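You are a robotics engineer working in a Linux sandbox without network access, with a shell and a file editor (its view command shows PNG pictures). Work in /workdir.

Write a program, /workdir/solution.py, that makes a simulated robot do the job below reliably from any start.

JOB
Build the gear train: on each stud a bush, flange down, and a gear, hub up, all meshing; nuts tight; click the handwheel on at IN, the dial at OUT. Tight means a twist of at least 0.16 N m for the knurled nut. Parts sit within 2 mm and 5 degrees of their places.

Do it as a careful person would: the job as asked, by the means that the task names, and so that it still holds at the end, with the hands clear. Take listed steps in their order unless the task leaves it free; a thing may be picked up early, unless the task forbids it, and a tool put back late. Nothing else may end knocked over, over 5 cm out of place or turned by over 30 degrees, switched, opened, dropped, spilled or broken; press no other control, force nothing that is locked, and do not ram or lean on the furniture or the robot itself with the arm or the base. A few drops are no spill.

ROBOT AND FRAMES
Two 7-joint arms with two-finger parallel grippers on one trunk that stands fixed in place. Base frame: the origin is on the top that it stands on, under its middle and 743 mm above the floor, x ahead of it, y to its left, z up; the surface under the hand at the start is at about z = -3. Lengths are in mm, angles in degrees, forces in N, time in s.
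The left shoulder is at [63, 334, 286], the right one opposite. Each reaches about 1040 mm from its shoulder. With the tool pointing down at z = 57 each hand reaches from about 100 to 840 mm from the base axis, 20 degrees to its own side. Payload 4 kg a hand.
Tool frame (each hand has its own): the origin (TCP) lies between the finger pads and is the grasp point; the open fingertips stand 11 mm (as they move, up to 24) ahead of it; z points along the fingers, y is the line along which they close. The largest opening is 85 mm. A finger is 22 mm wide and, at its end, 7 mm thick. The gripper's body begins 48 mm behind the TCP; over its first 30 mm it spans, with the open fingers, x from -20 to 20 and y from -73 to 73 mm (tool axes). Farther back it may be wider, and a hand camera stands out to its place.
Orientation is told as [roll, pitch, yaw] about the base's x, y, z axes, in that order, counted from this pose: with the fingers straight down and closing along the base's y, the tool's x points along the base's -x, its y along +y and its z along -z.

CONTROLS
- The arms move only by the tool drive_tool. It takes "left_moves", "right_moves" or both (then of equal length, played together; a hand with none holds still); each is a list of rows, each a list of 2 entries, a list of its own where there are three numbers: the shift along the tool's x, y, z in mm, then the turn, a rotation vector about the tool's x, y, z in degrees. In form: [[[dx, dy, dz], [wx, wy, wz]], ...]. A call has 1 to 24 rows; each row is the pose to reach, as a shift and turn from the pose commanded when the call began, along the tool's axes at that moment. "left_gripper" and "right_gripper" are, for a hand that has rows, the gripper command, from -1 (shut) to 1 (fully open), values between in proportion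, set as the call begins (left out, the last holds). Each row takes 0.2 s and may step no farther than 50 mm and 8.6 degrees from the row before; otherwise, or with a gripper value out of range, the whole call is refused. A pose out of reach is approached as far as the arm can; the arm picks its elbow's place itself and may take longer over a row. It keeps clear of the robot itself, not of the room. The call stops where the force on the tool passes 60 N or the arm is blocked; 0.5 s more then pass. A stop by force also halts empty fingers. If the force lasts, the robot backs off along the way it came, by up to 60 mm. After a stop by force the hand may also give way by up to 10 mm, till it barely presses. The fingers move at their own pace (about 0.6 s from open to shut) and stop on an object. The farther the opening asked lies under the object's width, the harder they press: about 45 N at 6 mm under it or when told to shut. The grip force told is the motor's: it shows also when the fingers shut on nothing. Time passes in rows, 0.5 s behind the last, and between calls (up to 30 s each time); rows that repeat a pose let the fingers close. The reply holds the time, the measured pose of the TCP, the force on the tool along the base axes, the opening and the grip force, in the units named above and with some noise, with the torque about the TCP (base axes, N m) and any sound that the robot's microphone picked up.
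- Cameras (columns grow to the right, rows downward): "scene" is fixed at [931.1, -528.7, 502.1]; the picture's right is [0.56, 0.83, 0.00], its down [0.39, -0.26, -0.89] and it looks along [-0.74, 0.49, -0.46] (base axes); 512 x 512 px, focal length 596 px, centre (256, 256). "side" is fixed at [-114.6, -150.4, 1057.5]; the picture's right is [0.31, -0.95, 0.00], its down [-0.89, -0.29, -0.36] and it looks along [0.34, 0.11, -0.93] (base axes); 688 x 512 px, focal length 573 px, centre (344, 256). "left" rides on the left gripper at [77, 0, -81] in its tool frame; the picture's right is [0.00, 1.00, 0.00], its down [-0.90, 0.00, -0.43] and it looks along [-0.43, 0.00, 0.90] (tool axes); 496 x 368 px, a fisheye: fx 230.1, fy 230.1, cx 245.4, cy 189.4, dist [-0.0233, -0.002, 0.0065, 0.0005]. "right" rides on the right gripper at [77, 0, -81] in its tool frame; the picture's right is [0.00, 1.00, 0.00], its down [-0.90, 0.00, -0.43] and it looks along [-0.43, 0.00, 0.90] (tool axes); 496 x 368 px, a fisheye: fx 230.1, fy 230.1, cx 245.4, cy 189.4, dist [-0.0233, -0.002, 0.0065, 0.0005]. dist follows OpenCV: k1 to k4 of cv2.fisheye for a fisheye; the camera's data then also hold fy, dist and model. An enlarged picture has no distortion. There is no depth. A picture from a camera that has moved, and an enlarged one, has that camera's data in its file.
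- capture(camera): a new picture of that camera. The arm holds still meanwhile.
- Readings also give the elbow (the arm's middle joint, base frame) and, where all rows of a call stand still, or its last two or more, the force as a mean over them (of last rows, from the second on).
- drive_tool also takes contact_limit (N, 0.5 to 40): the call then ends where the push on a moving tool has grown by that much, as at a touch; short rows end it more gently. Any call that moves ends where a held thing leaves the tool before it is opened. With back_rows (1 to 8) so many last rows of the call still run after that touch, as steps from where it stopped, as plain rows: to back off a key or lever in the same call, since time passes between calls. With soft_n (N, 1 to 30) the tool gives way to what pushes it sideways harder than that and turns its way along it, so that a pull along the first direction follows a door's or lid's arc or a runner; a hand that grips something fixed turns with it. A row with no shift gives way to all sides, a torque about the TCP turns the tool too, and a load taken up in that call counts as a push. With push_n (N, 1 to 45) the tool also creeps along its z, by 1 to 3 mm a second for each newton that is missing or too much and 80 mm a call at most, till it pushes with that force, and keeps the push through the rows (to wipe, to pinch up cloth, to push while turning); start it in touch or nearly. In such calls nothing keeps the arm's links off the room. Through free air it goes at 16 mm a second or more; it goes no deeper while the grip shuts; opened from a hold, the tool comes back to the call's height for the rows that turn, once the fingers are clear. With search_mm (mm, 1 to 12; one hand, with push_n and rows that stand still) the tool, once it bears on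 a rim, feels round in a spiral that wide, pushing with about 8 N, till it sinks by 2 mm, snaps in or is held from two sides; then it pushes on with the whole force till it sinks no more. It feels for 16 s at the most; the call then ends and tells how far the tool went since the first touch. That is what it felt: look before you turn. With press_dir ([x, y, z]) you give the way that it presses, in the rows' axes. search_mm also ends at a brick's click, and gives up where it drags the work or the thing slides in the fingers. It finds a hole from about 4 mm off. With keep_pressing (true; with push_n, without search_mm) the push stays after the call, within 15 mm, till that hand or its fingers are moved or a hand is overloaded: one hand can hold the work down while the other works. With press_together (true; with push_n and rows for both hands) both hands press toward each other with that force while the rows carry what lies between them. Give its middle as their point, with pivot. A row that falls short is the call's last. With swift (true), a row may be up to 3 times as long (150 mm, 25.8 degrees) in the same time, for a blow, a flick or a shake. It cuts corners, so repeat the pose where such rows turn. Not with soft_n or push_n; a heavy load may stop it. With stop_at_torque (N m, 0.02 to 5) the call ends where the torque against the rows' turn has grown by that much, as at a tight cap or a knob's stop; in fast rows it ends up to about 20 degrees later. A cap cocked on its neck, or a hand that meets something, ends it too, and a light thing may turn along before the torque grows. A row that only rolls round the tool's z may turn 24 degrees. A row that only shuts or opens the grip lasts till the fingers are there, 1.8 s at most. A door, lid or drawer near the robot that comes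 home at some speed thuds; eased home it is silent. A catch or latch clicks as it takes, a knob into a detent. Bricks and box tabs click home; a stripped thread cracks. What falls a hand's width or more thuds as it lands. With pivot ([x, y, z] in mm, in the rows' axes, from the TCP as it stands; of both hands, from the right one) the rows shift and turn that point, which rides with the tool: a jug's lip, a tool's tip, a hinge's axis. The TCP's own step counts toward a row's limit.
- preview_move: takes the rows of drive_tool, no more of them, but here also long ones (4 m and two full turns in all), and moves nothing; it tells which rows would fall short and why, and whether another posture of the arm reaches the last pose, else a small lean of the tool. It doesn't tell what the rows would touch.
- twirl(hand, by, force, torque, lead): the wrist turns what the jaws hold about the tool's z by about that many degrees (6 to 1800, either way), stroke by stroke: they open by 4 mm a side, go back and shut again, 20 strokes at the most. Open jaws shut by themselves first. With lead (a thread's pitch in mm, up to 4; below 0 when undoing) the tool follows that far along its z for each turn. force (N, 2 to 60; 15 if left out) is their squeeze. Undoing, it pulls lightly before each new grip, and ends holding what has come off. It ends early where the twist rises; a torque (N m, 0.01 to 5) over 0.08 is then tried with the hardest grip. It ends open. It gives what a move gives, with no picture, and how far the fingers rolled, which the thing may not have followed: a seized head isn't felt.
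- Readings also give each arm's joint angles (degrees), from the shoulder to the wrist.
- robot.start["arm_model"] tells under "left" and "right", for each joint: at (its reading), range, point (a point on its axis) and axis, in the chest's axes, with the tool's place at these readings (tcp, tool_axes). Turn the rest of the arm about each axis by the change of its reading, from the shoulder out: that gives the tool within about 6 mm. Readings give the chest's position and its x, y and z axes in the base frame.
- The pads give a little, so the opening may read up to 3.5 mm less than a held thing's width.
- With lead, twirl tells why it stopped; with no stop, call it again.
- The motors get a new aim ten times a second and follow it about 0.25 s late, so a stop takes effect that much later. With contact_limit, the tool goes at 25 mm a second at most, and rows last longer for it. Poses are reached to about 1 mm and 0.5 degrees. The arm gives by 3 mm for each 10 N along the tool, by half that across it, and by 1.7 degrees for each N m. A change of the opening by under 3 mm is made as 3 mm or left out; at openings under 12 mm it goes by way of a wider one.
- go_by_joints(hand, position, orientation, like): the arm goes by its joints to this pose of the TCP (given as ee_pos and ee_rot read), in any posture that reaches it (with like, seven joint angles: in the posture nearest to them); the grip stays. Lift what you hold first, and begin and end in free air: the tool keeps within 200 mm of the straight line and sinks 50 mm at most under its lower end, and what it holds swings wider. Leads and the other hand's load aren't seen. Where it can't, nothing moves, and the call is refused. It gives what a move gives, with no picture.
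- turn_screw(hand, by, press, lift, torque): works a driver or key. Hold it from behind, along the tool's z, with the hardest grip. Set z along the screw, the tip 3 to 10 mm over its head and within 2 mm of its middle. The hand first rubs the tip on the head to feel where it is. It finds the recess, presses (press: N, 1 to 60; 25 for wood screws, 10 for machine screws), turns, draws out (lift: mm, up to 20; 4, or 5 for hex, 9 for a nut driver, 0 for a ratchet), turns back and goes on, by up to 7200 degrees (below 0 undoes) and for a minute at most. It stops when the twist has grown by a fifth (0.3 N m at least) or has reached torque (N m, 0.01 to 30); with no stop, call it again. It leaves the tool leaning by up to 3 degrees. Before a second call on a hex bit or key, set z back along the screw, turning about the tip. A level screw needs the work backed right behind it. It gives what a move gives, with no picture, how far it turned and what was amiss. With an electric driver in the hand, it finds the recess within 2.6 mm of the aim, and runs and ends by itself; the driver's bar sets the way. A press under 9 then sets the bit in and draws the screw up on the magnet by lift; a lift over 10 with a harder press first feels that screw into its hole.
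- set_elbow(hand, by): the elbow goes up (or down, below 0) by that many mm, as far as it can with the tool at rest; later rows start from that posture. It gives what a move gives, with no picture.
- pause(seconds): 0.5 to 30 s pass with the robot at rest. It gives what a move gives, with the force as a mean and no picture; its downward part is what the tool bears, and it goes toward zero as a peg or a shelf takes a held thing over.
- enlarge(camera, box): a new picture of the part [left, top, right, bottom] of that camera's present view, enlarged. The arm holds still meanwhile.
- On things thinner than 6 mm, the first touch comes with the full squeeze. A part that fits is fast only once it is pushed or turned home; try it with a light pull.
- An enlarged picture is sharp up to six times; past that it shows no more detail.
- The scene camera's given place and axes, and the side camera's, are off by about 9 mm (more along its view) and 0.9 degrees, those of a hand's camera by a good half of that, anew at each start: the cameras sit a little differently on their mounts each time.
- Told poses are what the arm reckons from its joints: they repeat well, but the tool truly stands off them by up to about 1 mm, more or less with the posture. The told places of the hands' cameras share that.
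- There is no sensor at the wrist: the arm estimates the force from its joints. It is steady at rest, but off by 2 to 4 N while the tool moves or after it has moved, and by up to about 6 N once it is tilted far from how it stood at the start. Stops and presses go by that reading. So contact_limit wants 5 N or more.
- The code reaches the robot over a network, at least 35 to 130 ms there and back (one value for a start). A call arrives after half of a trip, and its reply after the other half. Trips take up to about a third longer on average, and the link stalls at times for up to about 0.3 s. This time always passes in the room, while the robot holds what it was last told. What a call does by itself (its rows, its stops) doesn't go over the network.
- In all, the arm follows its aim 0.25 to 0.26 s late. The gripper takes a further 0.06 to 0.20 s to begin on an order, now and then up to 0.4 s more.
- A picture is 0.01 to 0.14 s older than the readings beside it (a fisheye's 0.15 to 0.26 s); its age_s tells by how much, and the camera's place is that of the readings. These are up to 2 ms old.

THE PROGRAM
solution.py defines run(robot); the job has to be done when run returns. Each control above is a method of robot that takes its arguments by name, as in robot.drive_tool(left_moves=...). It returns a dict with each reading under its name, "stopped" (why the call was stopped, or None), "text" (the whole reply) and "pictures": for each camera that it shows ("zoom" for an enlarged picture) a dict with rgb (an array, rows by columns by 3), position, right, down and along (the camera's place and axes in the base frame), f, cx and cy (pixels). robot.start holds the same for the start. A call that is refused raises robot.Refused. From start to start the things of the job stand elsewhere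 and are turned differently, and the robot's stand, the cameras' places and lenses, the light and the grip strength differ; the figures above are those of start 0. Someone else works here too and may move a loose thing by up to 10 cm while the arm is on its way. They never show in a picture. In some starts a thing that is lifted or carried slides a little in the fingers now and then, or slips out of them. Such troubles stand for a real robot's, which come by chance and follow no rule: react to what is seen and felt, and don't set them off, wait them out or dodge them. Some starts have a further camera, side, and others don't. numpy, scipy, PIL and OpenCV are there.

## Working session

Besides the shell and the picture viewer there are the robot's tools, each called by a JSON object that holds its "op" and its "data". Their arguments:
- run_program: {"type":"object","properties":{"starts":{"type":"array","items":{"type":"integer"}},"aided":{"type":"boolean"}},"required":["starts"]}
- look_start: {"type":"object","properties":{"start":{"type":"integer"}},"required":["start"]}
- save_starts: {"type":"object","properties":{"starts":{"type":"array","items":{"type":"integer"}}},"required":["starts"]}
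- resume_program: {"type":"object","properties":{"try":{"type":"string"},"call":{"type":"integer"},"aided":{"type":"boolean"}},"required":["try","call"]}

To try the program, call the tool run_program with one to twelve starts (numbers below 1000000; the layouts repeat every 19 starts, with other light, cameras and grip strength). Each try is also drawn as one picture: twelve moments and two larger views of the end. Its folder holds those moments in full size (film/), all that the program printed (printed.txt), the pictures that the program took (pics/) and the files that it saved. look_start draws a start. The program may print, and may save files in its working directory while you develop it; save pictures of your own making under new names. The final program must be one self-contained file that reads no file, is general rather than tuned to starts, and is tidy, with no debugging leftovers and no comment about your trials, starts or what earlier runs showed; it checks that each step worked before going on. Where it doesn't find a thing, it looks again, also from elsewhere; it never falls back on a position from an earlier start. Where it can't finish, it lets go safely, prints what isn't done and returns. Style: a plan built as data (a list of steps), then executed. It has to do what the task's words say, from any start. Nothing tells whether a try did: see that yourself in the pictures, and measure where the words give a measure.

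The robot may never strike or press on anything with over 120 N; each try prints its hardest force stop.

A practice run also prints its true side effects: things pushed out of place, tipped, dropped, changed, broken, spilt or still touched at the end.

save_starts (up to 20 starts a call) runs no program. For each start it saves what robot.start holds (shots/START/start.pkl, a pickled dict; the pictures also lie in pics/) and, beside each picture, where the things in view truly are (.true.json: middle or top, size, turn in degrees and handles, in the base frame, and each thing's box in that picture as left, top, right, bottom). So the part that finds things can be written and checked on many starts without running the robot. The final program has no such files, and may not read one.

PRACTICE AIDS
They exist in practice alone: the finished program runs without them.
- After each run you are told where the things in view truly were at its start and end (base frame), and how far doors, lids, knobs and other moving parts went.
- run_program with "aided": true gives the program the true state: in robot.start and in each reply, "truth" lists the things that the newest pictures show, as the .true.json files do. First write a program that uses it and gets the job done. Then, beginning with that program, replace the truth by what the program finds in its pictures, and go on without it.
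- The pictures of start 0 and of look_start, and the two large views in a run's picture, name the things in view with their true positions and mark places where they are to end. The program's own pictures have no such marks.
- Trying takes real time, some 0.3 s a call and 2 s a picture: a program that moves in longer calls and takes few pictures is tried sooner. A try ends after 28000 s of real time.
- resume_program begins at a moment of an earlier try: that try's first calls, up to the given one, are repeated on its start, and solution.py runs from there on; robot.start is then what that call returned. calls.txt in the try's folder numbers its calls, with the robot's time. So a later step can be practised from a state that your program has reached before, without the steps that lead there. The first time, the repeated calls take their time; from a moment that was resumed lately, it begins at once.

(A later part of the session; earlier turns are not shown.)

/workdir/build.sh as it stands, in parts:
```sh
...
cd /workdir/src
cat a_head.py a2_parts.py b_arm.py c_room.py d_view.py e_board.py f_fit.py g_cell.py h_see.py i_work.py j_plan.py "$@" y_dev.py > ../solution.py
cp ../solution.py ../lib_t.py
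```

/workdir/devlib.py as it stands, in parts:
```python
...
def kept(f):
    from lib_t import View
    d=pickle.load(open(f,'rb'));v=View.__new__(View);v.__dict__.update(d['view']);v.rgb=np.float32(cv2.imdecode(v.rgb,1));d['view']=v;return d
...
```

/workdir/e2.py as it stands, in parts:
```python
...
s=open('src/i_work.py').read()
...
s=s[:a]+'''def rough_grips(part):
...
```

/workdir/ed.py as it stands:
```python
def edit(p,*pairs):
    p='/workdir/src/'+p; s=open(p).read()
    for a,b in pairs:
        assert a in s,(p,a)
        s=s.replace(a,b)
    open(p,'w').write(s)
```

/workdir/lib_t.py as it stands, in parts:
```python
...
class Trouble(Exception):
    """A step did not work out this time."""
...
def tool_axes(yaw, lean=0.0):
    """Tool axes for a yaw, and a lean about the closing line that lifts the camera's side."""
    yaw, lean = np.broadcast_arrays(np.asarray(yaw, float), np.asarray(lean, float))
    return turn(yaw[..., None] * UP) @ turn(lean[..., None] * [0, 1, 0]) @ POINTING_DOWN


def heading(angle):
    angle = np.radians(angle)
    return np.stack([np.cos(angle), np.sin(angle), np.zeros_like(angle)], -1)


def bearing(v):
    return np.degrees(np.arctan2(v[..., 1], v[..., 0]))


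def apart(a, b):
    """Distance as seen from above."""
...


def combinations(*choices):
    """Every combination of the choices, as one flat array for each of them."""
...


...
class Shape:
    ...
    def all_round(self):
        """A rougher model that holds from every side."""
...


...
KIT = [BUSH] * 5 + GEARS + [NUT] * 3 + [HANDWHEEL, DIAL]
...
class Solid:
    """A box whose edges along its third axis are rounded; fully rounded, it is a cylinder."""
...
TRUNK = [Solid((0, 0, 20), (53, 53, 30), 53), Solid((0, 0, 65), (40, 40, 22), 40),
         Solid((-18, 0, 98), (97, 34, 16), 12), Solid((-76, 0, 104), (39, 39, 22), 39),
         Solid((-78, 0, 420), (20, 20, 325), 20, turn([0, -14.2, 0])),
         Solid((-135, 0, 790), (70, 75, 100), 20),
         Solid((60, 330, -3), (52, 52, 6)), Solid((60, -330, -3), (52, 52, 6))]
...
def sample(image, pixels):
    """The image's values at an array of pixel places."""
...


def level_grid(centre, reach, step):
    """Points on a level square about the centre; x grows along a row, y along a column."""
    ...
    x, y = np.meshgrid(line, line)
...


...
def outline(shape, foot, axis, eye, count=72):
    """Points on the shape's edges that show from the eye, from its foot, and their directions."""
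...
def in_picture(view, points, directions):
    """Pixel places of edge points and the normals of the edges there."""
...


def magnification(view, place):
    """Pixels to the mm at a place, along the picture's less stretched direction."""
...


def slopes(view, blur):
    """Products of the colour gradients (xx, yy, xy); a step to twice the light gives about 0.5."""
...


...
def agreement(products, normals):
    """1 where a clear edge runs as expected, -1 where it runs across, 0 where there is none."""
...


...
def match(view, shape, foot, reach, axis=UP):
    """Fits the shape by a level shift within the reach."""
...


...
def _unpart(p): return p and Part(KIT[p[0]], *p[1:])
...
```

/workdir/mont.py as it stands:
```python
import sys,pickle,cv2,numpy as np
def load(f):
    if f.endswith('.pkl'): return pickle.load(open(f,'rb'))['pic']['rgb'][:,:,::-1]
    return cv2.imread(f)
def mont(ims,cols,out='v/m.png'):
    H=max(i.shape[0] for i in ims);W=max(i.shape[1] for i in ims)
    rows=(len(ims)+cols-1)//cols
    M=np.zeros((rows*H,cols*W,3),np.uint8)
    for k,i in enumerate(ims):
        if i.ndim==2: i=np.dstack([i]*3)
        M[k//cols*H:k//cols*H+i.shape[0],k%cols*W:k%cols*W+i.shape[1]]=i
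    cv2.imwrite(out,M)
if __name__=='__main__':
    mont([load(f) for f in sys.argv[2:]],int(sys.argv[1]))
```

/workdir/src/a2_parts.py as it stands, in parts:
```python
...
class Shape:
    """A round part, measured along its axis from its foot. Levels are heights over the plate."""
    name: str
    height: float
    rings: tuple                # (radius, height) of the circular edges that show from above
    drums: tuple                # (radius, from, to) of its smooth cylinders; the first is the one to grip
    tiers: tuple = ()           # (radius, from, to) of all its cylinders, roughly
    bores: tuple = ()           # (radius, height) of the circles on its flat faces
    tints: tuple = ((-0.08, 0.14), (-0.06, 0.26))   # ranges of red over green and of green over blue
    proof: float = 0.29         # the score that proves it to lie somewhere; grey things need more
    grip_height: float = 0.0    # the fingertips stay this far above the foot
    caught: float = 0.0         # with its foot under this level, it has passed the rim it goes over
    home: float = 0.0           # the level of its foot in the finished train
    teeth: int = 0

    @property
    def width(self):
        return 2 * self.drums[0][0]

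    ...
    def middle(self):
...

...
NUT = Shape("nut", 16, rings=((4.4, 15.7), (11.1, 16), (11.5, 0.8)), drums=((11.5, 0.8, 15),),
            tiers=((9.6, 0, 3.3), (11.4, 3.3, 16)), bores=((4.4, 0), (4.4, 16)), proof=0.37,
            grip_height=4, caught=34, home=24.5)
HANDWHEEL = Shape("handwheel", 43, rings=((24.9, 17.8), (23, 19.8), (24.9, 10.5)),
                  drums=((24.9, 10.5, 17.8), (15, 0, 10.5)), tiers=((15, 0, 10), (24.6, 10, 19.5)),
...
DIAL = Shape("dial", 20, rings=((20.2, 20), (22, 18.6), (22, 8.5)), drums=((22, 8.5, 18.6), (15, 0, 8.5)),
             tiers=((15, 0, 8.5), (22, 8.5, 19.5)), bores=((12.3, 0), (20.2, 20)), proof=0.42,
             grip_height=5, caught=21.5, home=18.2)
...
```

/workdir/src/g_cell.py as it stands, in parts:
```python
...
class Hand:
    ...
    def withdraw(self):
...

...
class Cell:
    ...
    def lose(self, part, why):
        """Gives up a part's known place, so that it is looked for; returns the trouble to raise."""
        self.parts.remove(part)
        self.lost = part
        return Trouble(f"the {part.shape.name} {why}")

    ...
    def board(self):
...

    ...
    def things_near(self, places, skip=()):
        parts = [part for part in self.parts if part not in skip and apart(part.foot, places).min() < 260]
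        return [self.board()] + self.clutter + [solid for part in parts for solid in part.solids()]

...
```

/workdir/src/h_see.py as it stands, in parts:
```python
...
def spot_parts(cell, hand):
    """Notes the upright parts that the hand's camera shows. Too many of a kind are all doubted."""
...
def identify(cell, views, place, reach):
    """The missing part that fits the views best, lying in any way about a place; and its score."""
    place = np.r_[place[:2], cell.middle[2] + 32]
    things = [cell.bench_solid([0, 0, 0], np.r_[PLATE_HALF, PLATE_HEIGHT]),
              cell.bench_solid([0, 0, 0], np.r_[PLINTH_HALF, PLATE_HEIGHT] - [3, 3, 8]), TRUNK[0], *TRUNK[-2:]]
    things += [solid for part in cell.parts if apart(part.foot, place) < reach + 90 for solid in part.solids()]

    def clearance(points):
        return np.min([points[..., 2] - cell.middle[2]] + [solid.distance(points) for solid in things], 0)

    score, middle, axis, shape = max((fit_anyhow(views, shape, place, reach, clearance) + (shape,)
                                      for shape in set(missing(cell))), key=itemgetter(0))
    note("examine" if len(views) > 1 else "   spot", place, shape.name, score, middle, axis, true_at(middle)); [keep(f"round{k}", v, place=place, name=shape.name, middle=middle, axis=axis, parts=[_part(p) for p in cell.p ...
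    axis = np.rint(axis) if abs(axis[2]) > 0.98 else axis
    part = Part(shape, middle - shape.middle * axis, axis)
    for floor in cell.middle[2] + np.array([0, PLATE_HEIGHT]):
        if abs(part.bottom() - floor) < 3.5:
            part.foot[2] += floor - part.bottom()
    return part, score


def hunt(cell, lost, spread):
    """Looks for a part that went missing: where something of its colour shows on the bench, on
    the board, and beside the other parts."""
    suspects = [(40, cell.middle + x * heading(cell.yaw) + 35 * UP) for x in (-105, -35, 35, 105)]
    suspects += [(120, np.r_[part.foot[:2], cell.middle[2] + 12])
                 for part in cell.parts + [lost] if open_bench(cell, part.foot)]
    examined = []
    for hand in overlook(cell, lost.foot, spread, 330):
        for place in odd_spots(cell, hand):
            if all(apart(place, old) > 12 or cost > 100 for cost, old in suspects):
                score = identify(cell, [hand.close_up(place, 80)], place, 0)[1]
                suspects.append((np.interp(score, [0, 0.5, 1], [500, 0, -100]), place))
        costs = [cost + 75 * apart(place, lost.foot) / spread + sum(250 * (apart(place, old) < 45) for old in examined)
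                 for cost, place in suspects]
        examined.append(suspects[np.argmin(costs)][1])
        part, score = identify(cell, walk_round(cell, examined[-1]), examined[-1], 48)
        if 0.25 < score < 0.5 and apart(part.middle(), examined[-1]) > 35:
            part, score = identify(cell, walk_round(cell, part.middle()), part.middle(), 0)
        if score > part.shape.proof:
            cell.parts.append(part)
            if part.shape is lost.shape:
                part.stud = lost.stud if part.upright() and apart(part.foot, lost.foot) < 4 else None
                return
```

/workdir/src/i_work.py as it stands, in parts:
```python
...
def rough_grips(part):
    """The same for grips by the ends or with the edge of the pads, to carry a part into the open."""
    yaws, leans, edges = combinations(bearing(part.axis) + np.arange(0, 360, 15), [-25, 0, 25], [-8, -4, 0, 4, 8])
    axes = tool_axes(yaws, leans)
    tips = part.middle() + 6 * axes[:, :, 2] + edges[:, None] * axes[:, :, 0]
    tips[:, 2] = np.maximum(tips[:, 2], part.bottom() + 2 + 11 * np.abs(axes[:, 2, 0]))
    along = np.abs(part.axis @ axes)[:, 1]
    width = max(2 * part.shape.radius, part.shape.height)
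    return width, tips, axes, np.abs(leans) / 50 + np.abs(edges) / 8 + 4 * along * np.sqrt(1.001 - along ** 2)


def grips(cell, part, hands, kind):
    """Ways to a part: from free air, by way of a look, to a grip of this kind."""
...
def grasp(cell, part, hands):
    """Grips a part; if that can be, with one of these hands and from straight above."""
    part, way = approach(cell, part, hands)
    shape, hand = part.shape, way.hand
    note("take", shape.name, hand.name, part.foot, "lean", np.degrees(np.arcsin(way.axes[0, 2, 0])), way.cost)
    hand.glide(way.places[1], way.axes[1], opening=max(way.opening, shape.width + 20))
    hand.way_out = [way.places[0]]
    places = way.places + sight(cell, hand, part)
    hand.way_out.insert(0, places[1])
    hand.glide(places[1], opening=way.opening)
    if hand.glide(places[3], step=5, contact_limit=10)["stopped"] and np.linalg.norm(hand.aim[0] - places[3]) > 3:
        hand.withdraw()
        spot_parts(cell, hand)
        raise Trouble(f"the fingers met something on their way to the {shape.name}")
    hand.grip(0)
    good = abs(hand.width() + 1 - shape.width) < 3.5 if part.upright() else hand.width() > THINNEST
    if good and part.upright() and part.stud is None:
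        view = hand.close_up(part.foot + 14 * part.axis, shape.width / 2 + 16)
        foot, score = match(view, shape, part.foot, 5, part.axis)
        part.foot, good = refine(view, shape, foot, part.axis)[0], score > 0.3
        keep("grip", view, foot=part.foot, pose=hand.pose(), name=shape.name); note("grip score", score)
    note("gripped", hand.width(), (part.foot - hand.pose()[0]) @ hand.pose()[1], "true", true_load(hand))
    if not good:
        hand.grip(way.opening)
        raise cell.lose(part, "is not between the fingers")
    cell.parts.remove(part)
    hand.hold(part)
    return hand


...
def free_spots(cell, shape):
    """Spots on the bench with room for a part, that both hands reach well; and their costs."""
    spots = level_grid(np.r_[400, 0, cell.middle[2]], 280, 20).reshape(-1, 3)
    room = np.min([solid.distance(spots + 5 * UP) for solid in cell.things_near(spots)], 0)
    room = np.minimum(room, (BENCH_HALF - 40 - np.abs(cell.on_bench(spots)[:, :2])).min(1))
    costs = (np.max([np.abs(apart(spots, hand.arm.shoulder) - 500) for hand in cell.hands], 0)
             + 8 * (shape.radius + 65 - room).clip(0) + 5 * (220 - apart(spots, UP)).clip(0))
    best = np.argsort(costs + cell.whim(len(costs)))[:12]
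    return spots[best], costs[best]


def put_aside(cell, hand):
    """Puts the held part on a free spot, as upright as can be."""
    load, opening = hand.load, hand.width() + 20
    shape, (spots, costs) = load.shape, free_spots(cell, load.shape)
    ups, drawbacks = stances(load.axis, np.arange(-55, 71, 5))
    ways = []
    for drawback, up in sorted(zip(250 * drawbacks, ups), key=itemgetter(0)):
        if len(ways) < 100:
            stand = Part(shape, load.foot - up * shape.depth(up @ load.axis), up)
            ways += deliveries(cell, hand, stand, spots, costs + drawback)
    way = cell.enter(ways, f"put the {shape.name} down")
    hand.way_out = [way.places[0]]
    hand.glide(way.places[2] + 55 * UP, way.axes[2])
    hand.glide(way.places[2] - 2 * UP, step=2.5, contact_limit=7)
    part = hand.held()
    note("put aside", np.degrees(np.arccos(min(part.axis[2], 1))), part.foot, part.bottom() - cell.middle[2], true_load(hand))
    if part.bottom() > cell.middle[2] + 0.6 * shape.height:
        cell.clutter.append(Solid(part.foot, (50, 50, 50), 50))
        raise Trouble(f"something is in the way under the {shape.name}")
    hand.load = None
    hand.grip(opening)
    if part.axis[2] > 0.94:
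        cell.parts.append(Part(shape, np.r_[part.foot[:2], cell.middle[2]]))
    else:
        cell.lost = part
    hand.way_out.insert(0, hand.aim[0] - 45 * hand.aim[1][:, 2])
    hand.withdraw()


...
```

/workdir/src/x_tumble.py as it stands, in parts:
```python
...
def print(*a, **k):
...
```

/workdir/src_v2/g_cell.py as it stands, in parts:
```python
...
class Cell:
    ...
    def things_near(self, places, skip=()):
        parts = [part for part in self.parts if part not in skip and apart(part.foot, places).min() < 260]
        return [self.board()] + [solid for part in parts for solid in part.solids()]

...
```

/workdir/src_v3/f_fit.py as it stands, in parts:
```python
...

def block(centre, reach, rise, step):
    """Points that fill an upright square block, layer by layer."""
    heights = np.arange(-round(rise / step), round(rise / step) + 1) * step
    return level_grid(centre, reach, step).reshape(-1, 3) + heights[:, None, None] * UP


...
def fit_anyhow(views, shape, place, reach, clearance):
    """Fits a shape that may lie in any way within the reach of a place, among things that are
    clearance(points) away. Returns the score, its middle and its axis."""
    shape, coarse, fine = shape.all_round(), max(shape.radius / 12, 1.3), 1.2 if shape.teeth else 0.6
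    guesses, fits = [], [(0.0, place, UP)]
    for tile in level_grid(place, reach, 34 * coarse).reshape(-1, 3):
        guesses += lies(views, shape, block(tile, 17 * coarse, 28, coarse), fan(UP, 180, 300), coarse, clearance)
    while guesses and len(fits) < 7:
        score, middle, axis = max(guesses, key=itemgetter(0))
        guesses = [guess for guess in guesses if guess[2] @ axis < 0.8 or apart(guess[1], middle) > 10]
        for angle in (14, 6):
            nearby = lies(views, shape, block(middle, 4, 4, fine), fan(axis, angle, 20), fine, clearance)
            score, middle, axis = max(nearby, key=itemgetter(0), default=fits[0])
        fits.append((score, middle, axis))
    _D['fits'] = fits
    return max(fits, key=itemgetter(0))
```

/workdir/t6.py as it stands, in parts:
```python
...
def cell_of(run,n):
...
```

View /workdir/v/m.png

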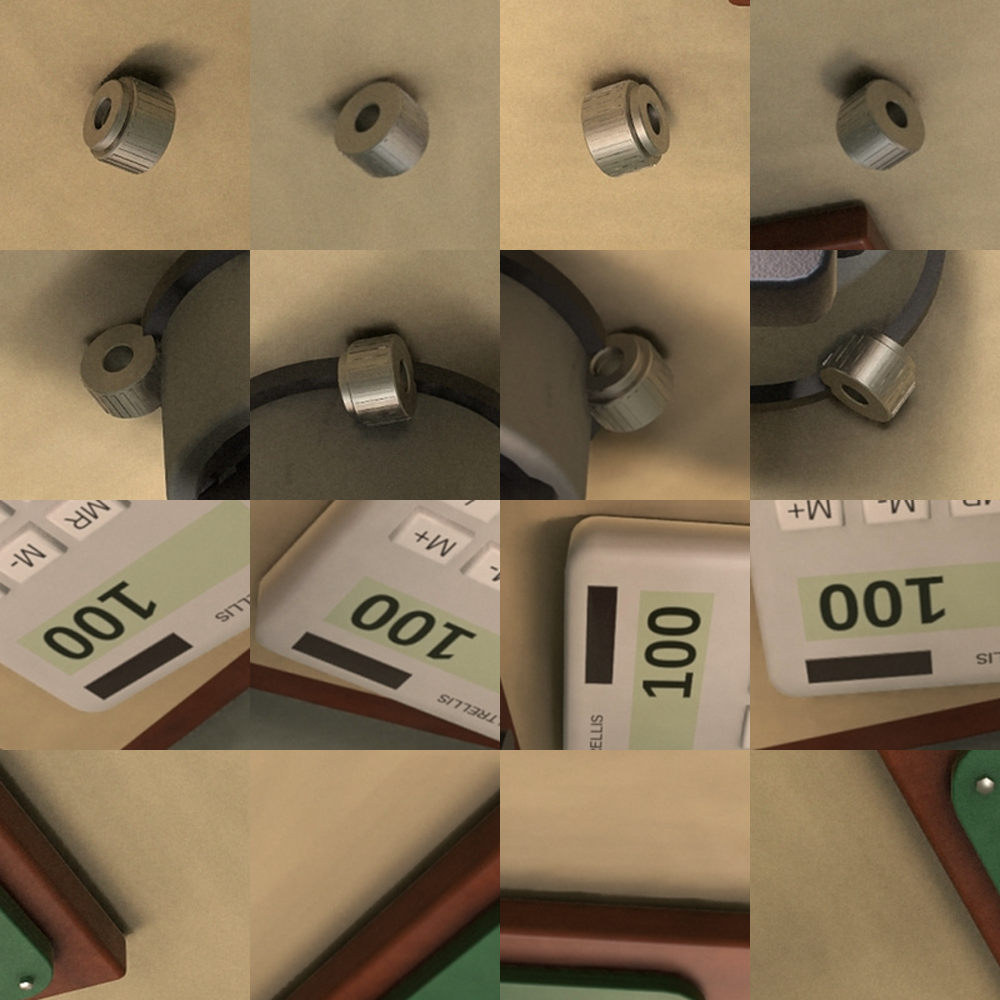

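```bash
cd /workdir && sed -n 412,424p runs/022_start16/log.txt | cut -c1-200; cat t6.py; cat > t9.py <<'EOF'
from devlib import *
from lib_t import *
import glob,re,sys,collections
def even(view,shape,middle,axis,step,power):
    foot=middle-shape.middle*axis
    pts,dirs=outline(shape,foot,axis,view.place,60)
    pix,n=in_picture(view,foot+pts,dirs); m=magnification(view,middle)
    pr=slopes(view,max(0.7*step*m,1))
    sh=level_grid([0,0,0],1.0*m,0.25*m)[...,:2].reshape(-1,1,2)
    a=agreement(sample(pr,pix+sh),n)
    w=(n@heading(np.arange(0,180,15))[:,:2].T)**power
    return ((a@w)/w.sum(0)).min(1).max()
R=collections.defaultdict(list)
for f in sorted(glob.glob('runs/02[12]_*/log.txt')):
    run=f.split('/')[1]
    for l in open(f):
        m=re.match(r"\[(\d+) \d+s\] examine \[.*?\] ([a-z ]+) ([-\d.]+) \[.*?\] \[.*?\] (.*)",l)
        if not m or float(m[3])<.24 or float(m[3])>.62: continue
        D=[kept(g) for g in sorted(glob.glob(f'runs/{run}/round?_{int(m[1]):04d}.pkl'))]
        shape=[s for s in KIT if s.name==m[2]][0].all_round()
        e=[even(d['view'],shape,d['middle'],d['axis'],1.2 if shape.teeth else .4,4) for d in D]
        R[m[2].split()[-1],m[4]!='[]'].append((round(float(np.mean(e)),2),float(m[3]),run[2:].replace('_start','/'),int(m[1])))
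for k in sorted(R): v=sorted(R[k]); print(k,len(v),v[:10] if k[1] else v[-10:])
EOF
OMP_NUM_THREADS=1 python t9.py
```

```text
[1370 2525s] refused leg right [ -77.7  -36.  -106.1   74.5  -19.4   75.4   91.4] [-43.28  11.03 -66.91  79.55 -27.17  72.01 110.58] [371.97  84.26 353.22 438.39 -53.39 511.22] 25.1
[1373 2528s] REFUSED go_by_joints it found no way there; nothing moved
[1373 2528s] refused leg right [-62.8 -16.3 -91.3  71.9 -20.3  77.5  97.4] [-31.31  25.11 -59.04  66.37 -23.77  82.56 111.5 ] [357.12  46.1  508.87 479.64 -77.66 516.82] 83.12
[1374 2528s] REFUSED go_by_joints it found no way there; nothing moved
[1374 2528s] refused leg right [-62.8 -16.3 -91.3  71.9 -20.3  77.5  97.4] [-38.34  31.73 -83.85  66.25  -2.16  81.05  97.33] [357.12  46.1  508.87 469.7  -88.84 517.29] 83.12
[1376 2534s] REFUSED go_by_joints it found no way there; nothing moved
[1376 2534s] refused leg right [ -77.8  -30.1 -129.1  101.3  -68.6    3.4   64.5] [ -89.47  -45.87 -151.51  119.36 -104.73  -41.36   25.65] [387.42 251.86 334.03 423.65 -34.9  139.51] 25.86
[1377 2534s] REFUSED go_by_joints it found no way there; nothing moved
[1377 2534s] refused leg right [ -77.8  -30.1 -129.1  101.3  -68.6    3.4   64.5] [-33.21  16.65 -64.72  81.44 -57.48  49.65 100.48] [387.42 251.86 334.03 481.19  58.99 632.73] 25.86
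[1383 2550s]    drive_tool {'stopped': "stopped in row 22 (right hand): TOUCH"}
[1383 2550s] put aside 0.8 [459.89 -19.44  -0.37] 9.98 [('urled nut', ([-7.76, -0.61, 19.04]), 1, -135.0)]
[1383 2550s] TROUBLE nut tight on stud 2 something is in the way under the nut
[1384 2551s] ===== nut tight on stud 2
from dry import *
import glob,re
def cell_of(run,n):
    f=[f for f in sorted(glob.glob(f'runs/{run}/state_*')) if int(f[-8:-4])<=n][-1]
    d=pickle.load(open(f,'rb')); r=Fake(int(run.split('start')[1])%19); cell=Cell(r); r.bind(cell); lib_t._STATE=d; resumed(cell,PLAN); return cell
if __name__=='__main__':
  TN={'gear bush': BUSH, 'knurled nut': NUT, 'dial': DIAL, 'handwheel': HANDWHEEL}; TN.update({g.name.replace(' gear', ' train gear'): g for g in GEARS})
  N={s.name:s for s in KIT}
  for f in eval('sorted(glob.glob(sys.argv[1]))['+sys.argv[2]+']'):
    D=[kept(f.replace('round0',f'round{k}')) for k in range(4)]; run=f.split('/')[1]; cell=cell_of(run,int(f[-8:-4])); sh=N[D[0]['name']]
    cell.parts=[p for p in cell.parts if p.upright()]
    if sh.teeth: cell.parts=[p for p in cell.parts if p.shape is not sh]
    lib_t.missing=lambda c:[sh]; t0=time.time()
    part,score=identify(cell,[d['view'] for d in D],D[0]['place'],48)
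    T=[(int(apart(t['centre'],part.middle())),t['tilt']) for t in D[0]['truth'] if TN.get(t['name']) is sh and apart(t['centre'],D[0]['place'])<70 and all(apart(t['centre'],p.foot)>5 for p in cell.parts)]
    print(f"{score:.2f}",run[9:],f[-8:-4],sh.name[:6],int(np.degrees(np.arccos(part.axis[2]))),T,sorted([round(float(x[0]),2) for x in lib_t._D['fits']]+[0])[-2],int(time.time()-t0),'s',flush=True)
('bush', True) 27 [(0.44, 0.35, '2/16', 228), (0.45, 0.42, '1/9', 432), (0.48, 0.52, '2/16', 305), (0.5, 0.29, '2/19', 318), (0.5, 0.34, '1/11', 749), (0.52, 0.56, '1/3', 335), (0.53, 0.35, '2/19', 344), (0.55, 0.41, '1/11', 717), (0.55, 0.54, '1/0', 449), (0.55, 0.6, '2/21', 193)]
('dial', False) 6 [(-0.01, 0.26, '1/6', 241), (-0.01, 0.26, '1/6', 389), (-0.01, 0.27, '1/7', 247), (0.01, 0.25, '1/6', 344), (0.03, 0.24, '1/6', 313), (0.03, 0.34, '1/6', 293)]
('dial', True) 2 [(0.53, 0.59, '1/7', 308), (0.62, 0.61, '1/0', 239)]
('gear', False) 3 [(0.47, 0.46, '1/1', 1042), (0.47, 0.55, '1/2', 610), (0.51, 0.55, '1/6', 973)]
('gear', True) 47 [(0.32, 0.42, '1/4', 497), (0.38, 0.48, '2/22', 724), (0.39, 0.47, '1/6', 1358), (0.4, 0.39, '2/14', 668), (0.4, 0.46, '1/1', 1098), (0.41, 0.42, '2/17', 617), (0.41, 0.46, '2/14', 620), (0.43, 0.42, '1/0', 559), (0.44, 0.35, '1/9', 789), (0.44, 0.42, '1/9', 830)]
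('handwheel', False) 1 [(0.44, 0.55, '1/2', 327)]
('handwheel', True) 11 [(0.41, 0.59, '1/1', 409), (0.45, 0.6, '1/3', 241), (0.47, 0.59, '2/22', 1394), (0.47, 0.62, '2/19', 1183), (0.48, 0.53, '1/5', 396), (0.49, 0.6, '1/4', 253), (0.51, 0.44, '1/6', 643), (0.52, 0.54, '1/1', 505), (0.54, 0.61, '1/9', 280), (0.55, 0.59, '1/10', 304)]
('nut', False) 147 [(0.07, 0.39, '2/15', 2589), (0.08, 0.25, '2/18', 2204), (0.09, 0.24, '2/23', 2524), (0.09, 0.42, '2/18', 2806), (0.1, 0.4, '2/18', 2788), (0.13, 0.28, '2/15', 1974), (0.14, 0.27, '2/15', 1960), (0.16, 0.24, '1/11', 489), (0.16, 0.28, '2/15', 2157), (0.23, 0.25, '2/12', 936)]
('nut', True) 41 [(0.16, 0.27, '2/15', 1359), (0.28, 0.37, '2/23', 2762), (0.33, 0.34, '2/15', 1750), (0.35, 0.35, '2/23', 2025), (0.35, 0.36, '2/23', 2159), (0.36, 0.4, '1/1', 963), (0.36, 0.4, '2/16', 1858), (0.37, 0.36, '2/23', 1967), (0.39, 0.36, '2/23', 1857), (0.39, 0.39, '2/23', 2583)]
```

```bash
cd /workdir && cat > e3.py <<'EOF'
from ed import edit
edit('f_fit.py',('''def block(centre''','''def weakest_side(view, shape, foot, axis, blur):
    """The score of the outline's worst direction. Straight edges of other things fail in this."""
    points, directions = outline(shape, foot, axis, view.place, 60)
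    (pixels, normals), scale = in_picture(view, foot + points, directions), magnification(view, foot)
    play = level_grid([0, 0, 0], scale, scale / 4)[..., :2].reshape(-1, 1, 2)
    scores = agreement(sample(slopes(view, max(blur * scale, 1)), pixels + play), normals)
    weights = (normals @ heading(np.arange(0, 180, 15))[:, :2].T) ** 4
    return max((scores @ weights / weights.sum(0)).min(1).max(), 0)


def block(centre'''),
('''        fits.append((score, middle, axis))
''','''        weakest = np.mean([weakest_side(view, shape, middle - shape.middle * axis, axis, fine / 2) for view in views])
        fits.append((np.sqrt(max(score, 0) * weakest), middle, axis))
'''))
edit('a2_parts.py',('''    proof: float = 0.29         # the score that proves it to lie somewhere; grey things need more
''',''),('proof=0.37,\n            grip_height=4','\n            grip_height=4'),(' proof=0.42,',''),('(4.4, 16)), \n','(4.4, 16)),\n'))
edit('h_see.py',('score > part.shape.proof','score > 0.28'),('if 0.25 < score < 0.5 and apart(part.middle(), examined[-1]) > 35:','if 0.18 < score < 0.45 and apart(part.middle(), examined[-1]) > 25:'),
("- [3, 3, 8]), TRUNK[0], *TRUNK[-2:]]","- [3, 3, 8]),\n              Solid((0, 0, 20), (46, 46, 30), 46), *TRUNK[-2:]]"))
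edit('g_cell.py',('[self.board()] + self.clutter + [solid','[self.board()] + [solid'))
edit('i_work.py',('for solid in cell.things_near(spots)], 0)','for solid in cell.things_near(spots) + cell.clutter], 0)'),
('cell.middle[2] + 0.6 * shape.height','cell.middle[2] + 14'),
('''    yaws, leans, edges = combinations(bearing(part.axis) + np.arange(0, 360, 15), [-25, 0, 25], [-8, -4, 0, 4, 8])
    axes = tool_axes(yaws, leans)
    tips = part.middle() + 6 * axes[:, :, 2] + edges[:, None] * axes[:, :, 0]
''','''    yaws, leans, edges, depths = combinations(bearing(part.axis) + np.arange(0, 360, 15),
                                              [-25, 0, 25, 50], [-8, -4, 0, 4, 8], [6, 1, -3.5])
    axes = tool_axes(yaws, leans)
    tips = part.middle() + depths[:, None] * axes[:, :, 2] + edges[:, None] * axes[:, :, 0]
'''),
('''    return width, tips, axes, np.abs(leans) / 50 + np.abs(edges) / 8 + 4 * along * np.sqrt(1.001 - along ** 2)
''','''    askew = along * np.sqrt(1.001 - along ** 2)
    return width, tips, axes, np.abs(leans) / 50 + (edges / 7) ** 2 + ((6 - depths) / 7) ** 2 + 4 * askew
'''),
('''        hand.withdraw()
        spot_parts(cell, hand)
        raise Trouble(f"the fingers met something on their way to the {shape.name}")
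''','''        raise cell.lose(part, "was not reached, for the fingers met something")
'''))
EOF
python e3.py && ./build.sh && cat > t10.py <<'EOF'
from t6 import *
for a in sys.argv[1:]:
    run,n=a.split(':'); n=int(n); run='02'+run.replace('/','_start')
    D=[kept(g) for g in sorted(glob.glob(f'runs/{run}/round?_{n:04d}.pkl'))]; cell=cell_of(run,n); sh={s.name:s for s in KIT}[D[0]['name']]
    cell.parts=[lib_t._unpart(p) for p in D[0]['parts']]; lib_t.missing=lambda c:[sh]; t0=time.time()
    part,score=identify(cell,[d['view'] for d in D],D[0]['place'],48)
    one=[round(float(identify(cell,[d['view']],D[0]['middle'],0)[1]),2) for d in D[:3]]
    cell.parts.append(part); t1=time.time()
    print(a,sh.name,round(score,2),part.middle(),part.axis,one,score>.28 and [len(grips(cell,part,cell.hands,k)) for k in (tumbled_grips,rough_grips)],int(t1-t0),int(time.time()-t1),flush=True)
EOF
export OMP_NUM_THREADS=1; python t10.py 2/15:2589 2/15:1605 2/15:1750 2/15:1359 2/23:2762 2/23:1827 2/16:1858 1/8:975 1/8:702 > o1.txt & python t10.py 2/12:936 2/15:2157 1/11:489 2/18:2806 2/16:228 1/4:497 2/22:724 1/1:409 1/6:293 > o2.txt; wait; cat o1.txt o2.txt
```

```text
2/15:2589 nut 0.3 [ 650.64 -473.83    5.8 ] [-0.5   0.08  0.86] [0.36, 0.36, 0.39] [120, 60] 32 3
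2/15:1605 nut 0.03 [422.92   0.03  20.25] [-0.83  0.05  0.55] [0.12, 0.0, 0.1] False 27 0
2/15:1750 nut 0.5 [47.95 34.14  5.72] [ 0.82 -0.57 -0.04] [0.68, 0.44, 0.33] [0, 120] 26 3
2/15:1359 nut 0.42 [48.06 33.96  5.46] [ 0.84 -0.54  0.  ] [0.63, 0.2, 0.16] [0, 120] 26 3
2/23:2762 nut 0.32 [209.9  -95.3   26.56] [ 0.94 -0.32  0.14] [0.41, 0.18, 0.59] [0, 120] 27 4
2/23:1827 nut 0.41 [209.2  -95.    26.18] [ 0.93 -0.35  0.04] [0.51, 0.28, 0.39] [0, 120] 27 5
2/16:1858 nut 0.38 [458.31  18.24   0.95] [ 0.46 -0.89  0.01] [0.61, 0.68, 0.66] [120, 120] 28 15
1/8:975 nut 0.1 [57.3  11.98 42.84] [1.   0.   0.03] [0.21, 0.24, 0.05] False 26 0
1/8:702 nut 0.03 [100.57 391.98   7.  ] [-0.15  0.99  0.04] [0.0, 0.0, 0.0] False 26 0
2/12:936 nut 0.24 [ 309.47 -215.5    25.69] [ 0.79  0.61 -0.02] [0.32, 0.7, 0.64] False 33 0
2/15:2157 nut 0.21 [ 562.57 -397.61    2.05] [-0. -0.  1.] [0.24, 0.22, 0.21] False 26 0
1/11:489 nut 0.19 [480.27 -35.34  29.3 ] [-0.  0.  1.] [0.22, 0.06, 0.6] False 27 0
2/18:2806 nut 0.21 [ 598.24 -533.08   10.03] [ 0.59 -0.12  0.8 ] [0.45, 0.29, 0.5] False 26 0
2/16:228 bush 0.39 [217.44 243.43  -1.64] [ 0.37 -0.92 -0.16] [0.83, 0.57, 0.62] [120, 120] 14 7
1/4:497 large gear 0.34 [485.  -56.   18.1] [-0.06 -0.34  0.94] [0.2, 0.29, 0.55] [120, 120] 11 7
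2/22:724 small gear 0.41 [ 219.2  -257.89   12.29] [ 0.34  0.67 -0.66] [0.57, 0.48, 0.33] [120, 120] 11 4
1/1:409 handwheel 0.49 [300.05 146.85  24.23] [0.85 0.52 0.  ] [0.69, 0.79, 0.51] [120, 120] 15 12
1/6:293 dial 0.11 [ 75.37 271.59  23.22] [0.01 0.83 0.55] [0.17, 0.14, 0.18] False 30 0
```

```bash
cd /workdir && python - <<'EOF'
from ed import edit
edit('h_see.py',('if score > 0.28:','if score > 0.28 + apart(part.foot, lost.foot) / 5000:'))
edit('g_cell.py',('''        self.parts.remove(part)
        self.lost = part
''','''        self.parts, self.lost = [other for other in self.parts if other is not part], part
'''))
edit('i_work.py',('''        raise cell.lose(part, "was not reached''','''        hand.withdraw()
        spot_parts(cell, hand)
        raise cell.lose(part, "was not reached'''))
EOF
echo "CAP = 7000" > src/x_cap.py; ./build.sh x_cap.py && OMP_NUM_THREADS=1 python t_dry.py 3 8
```

```text
layout 8 3 350 calls 28 s
```

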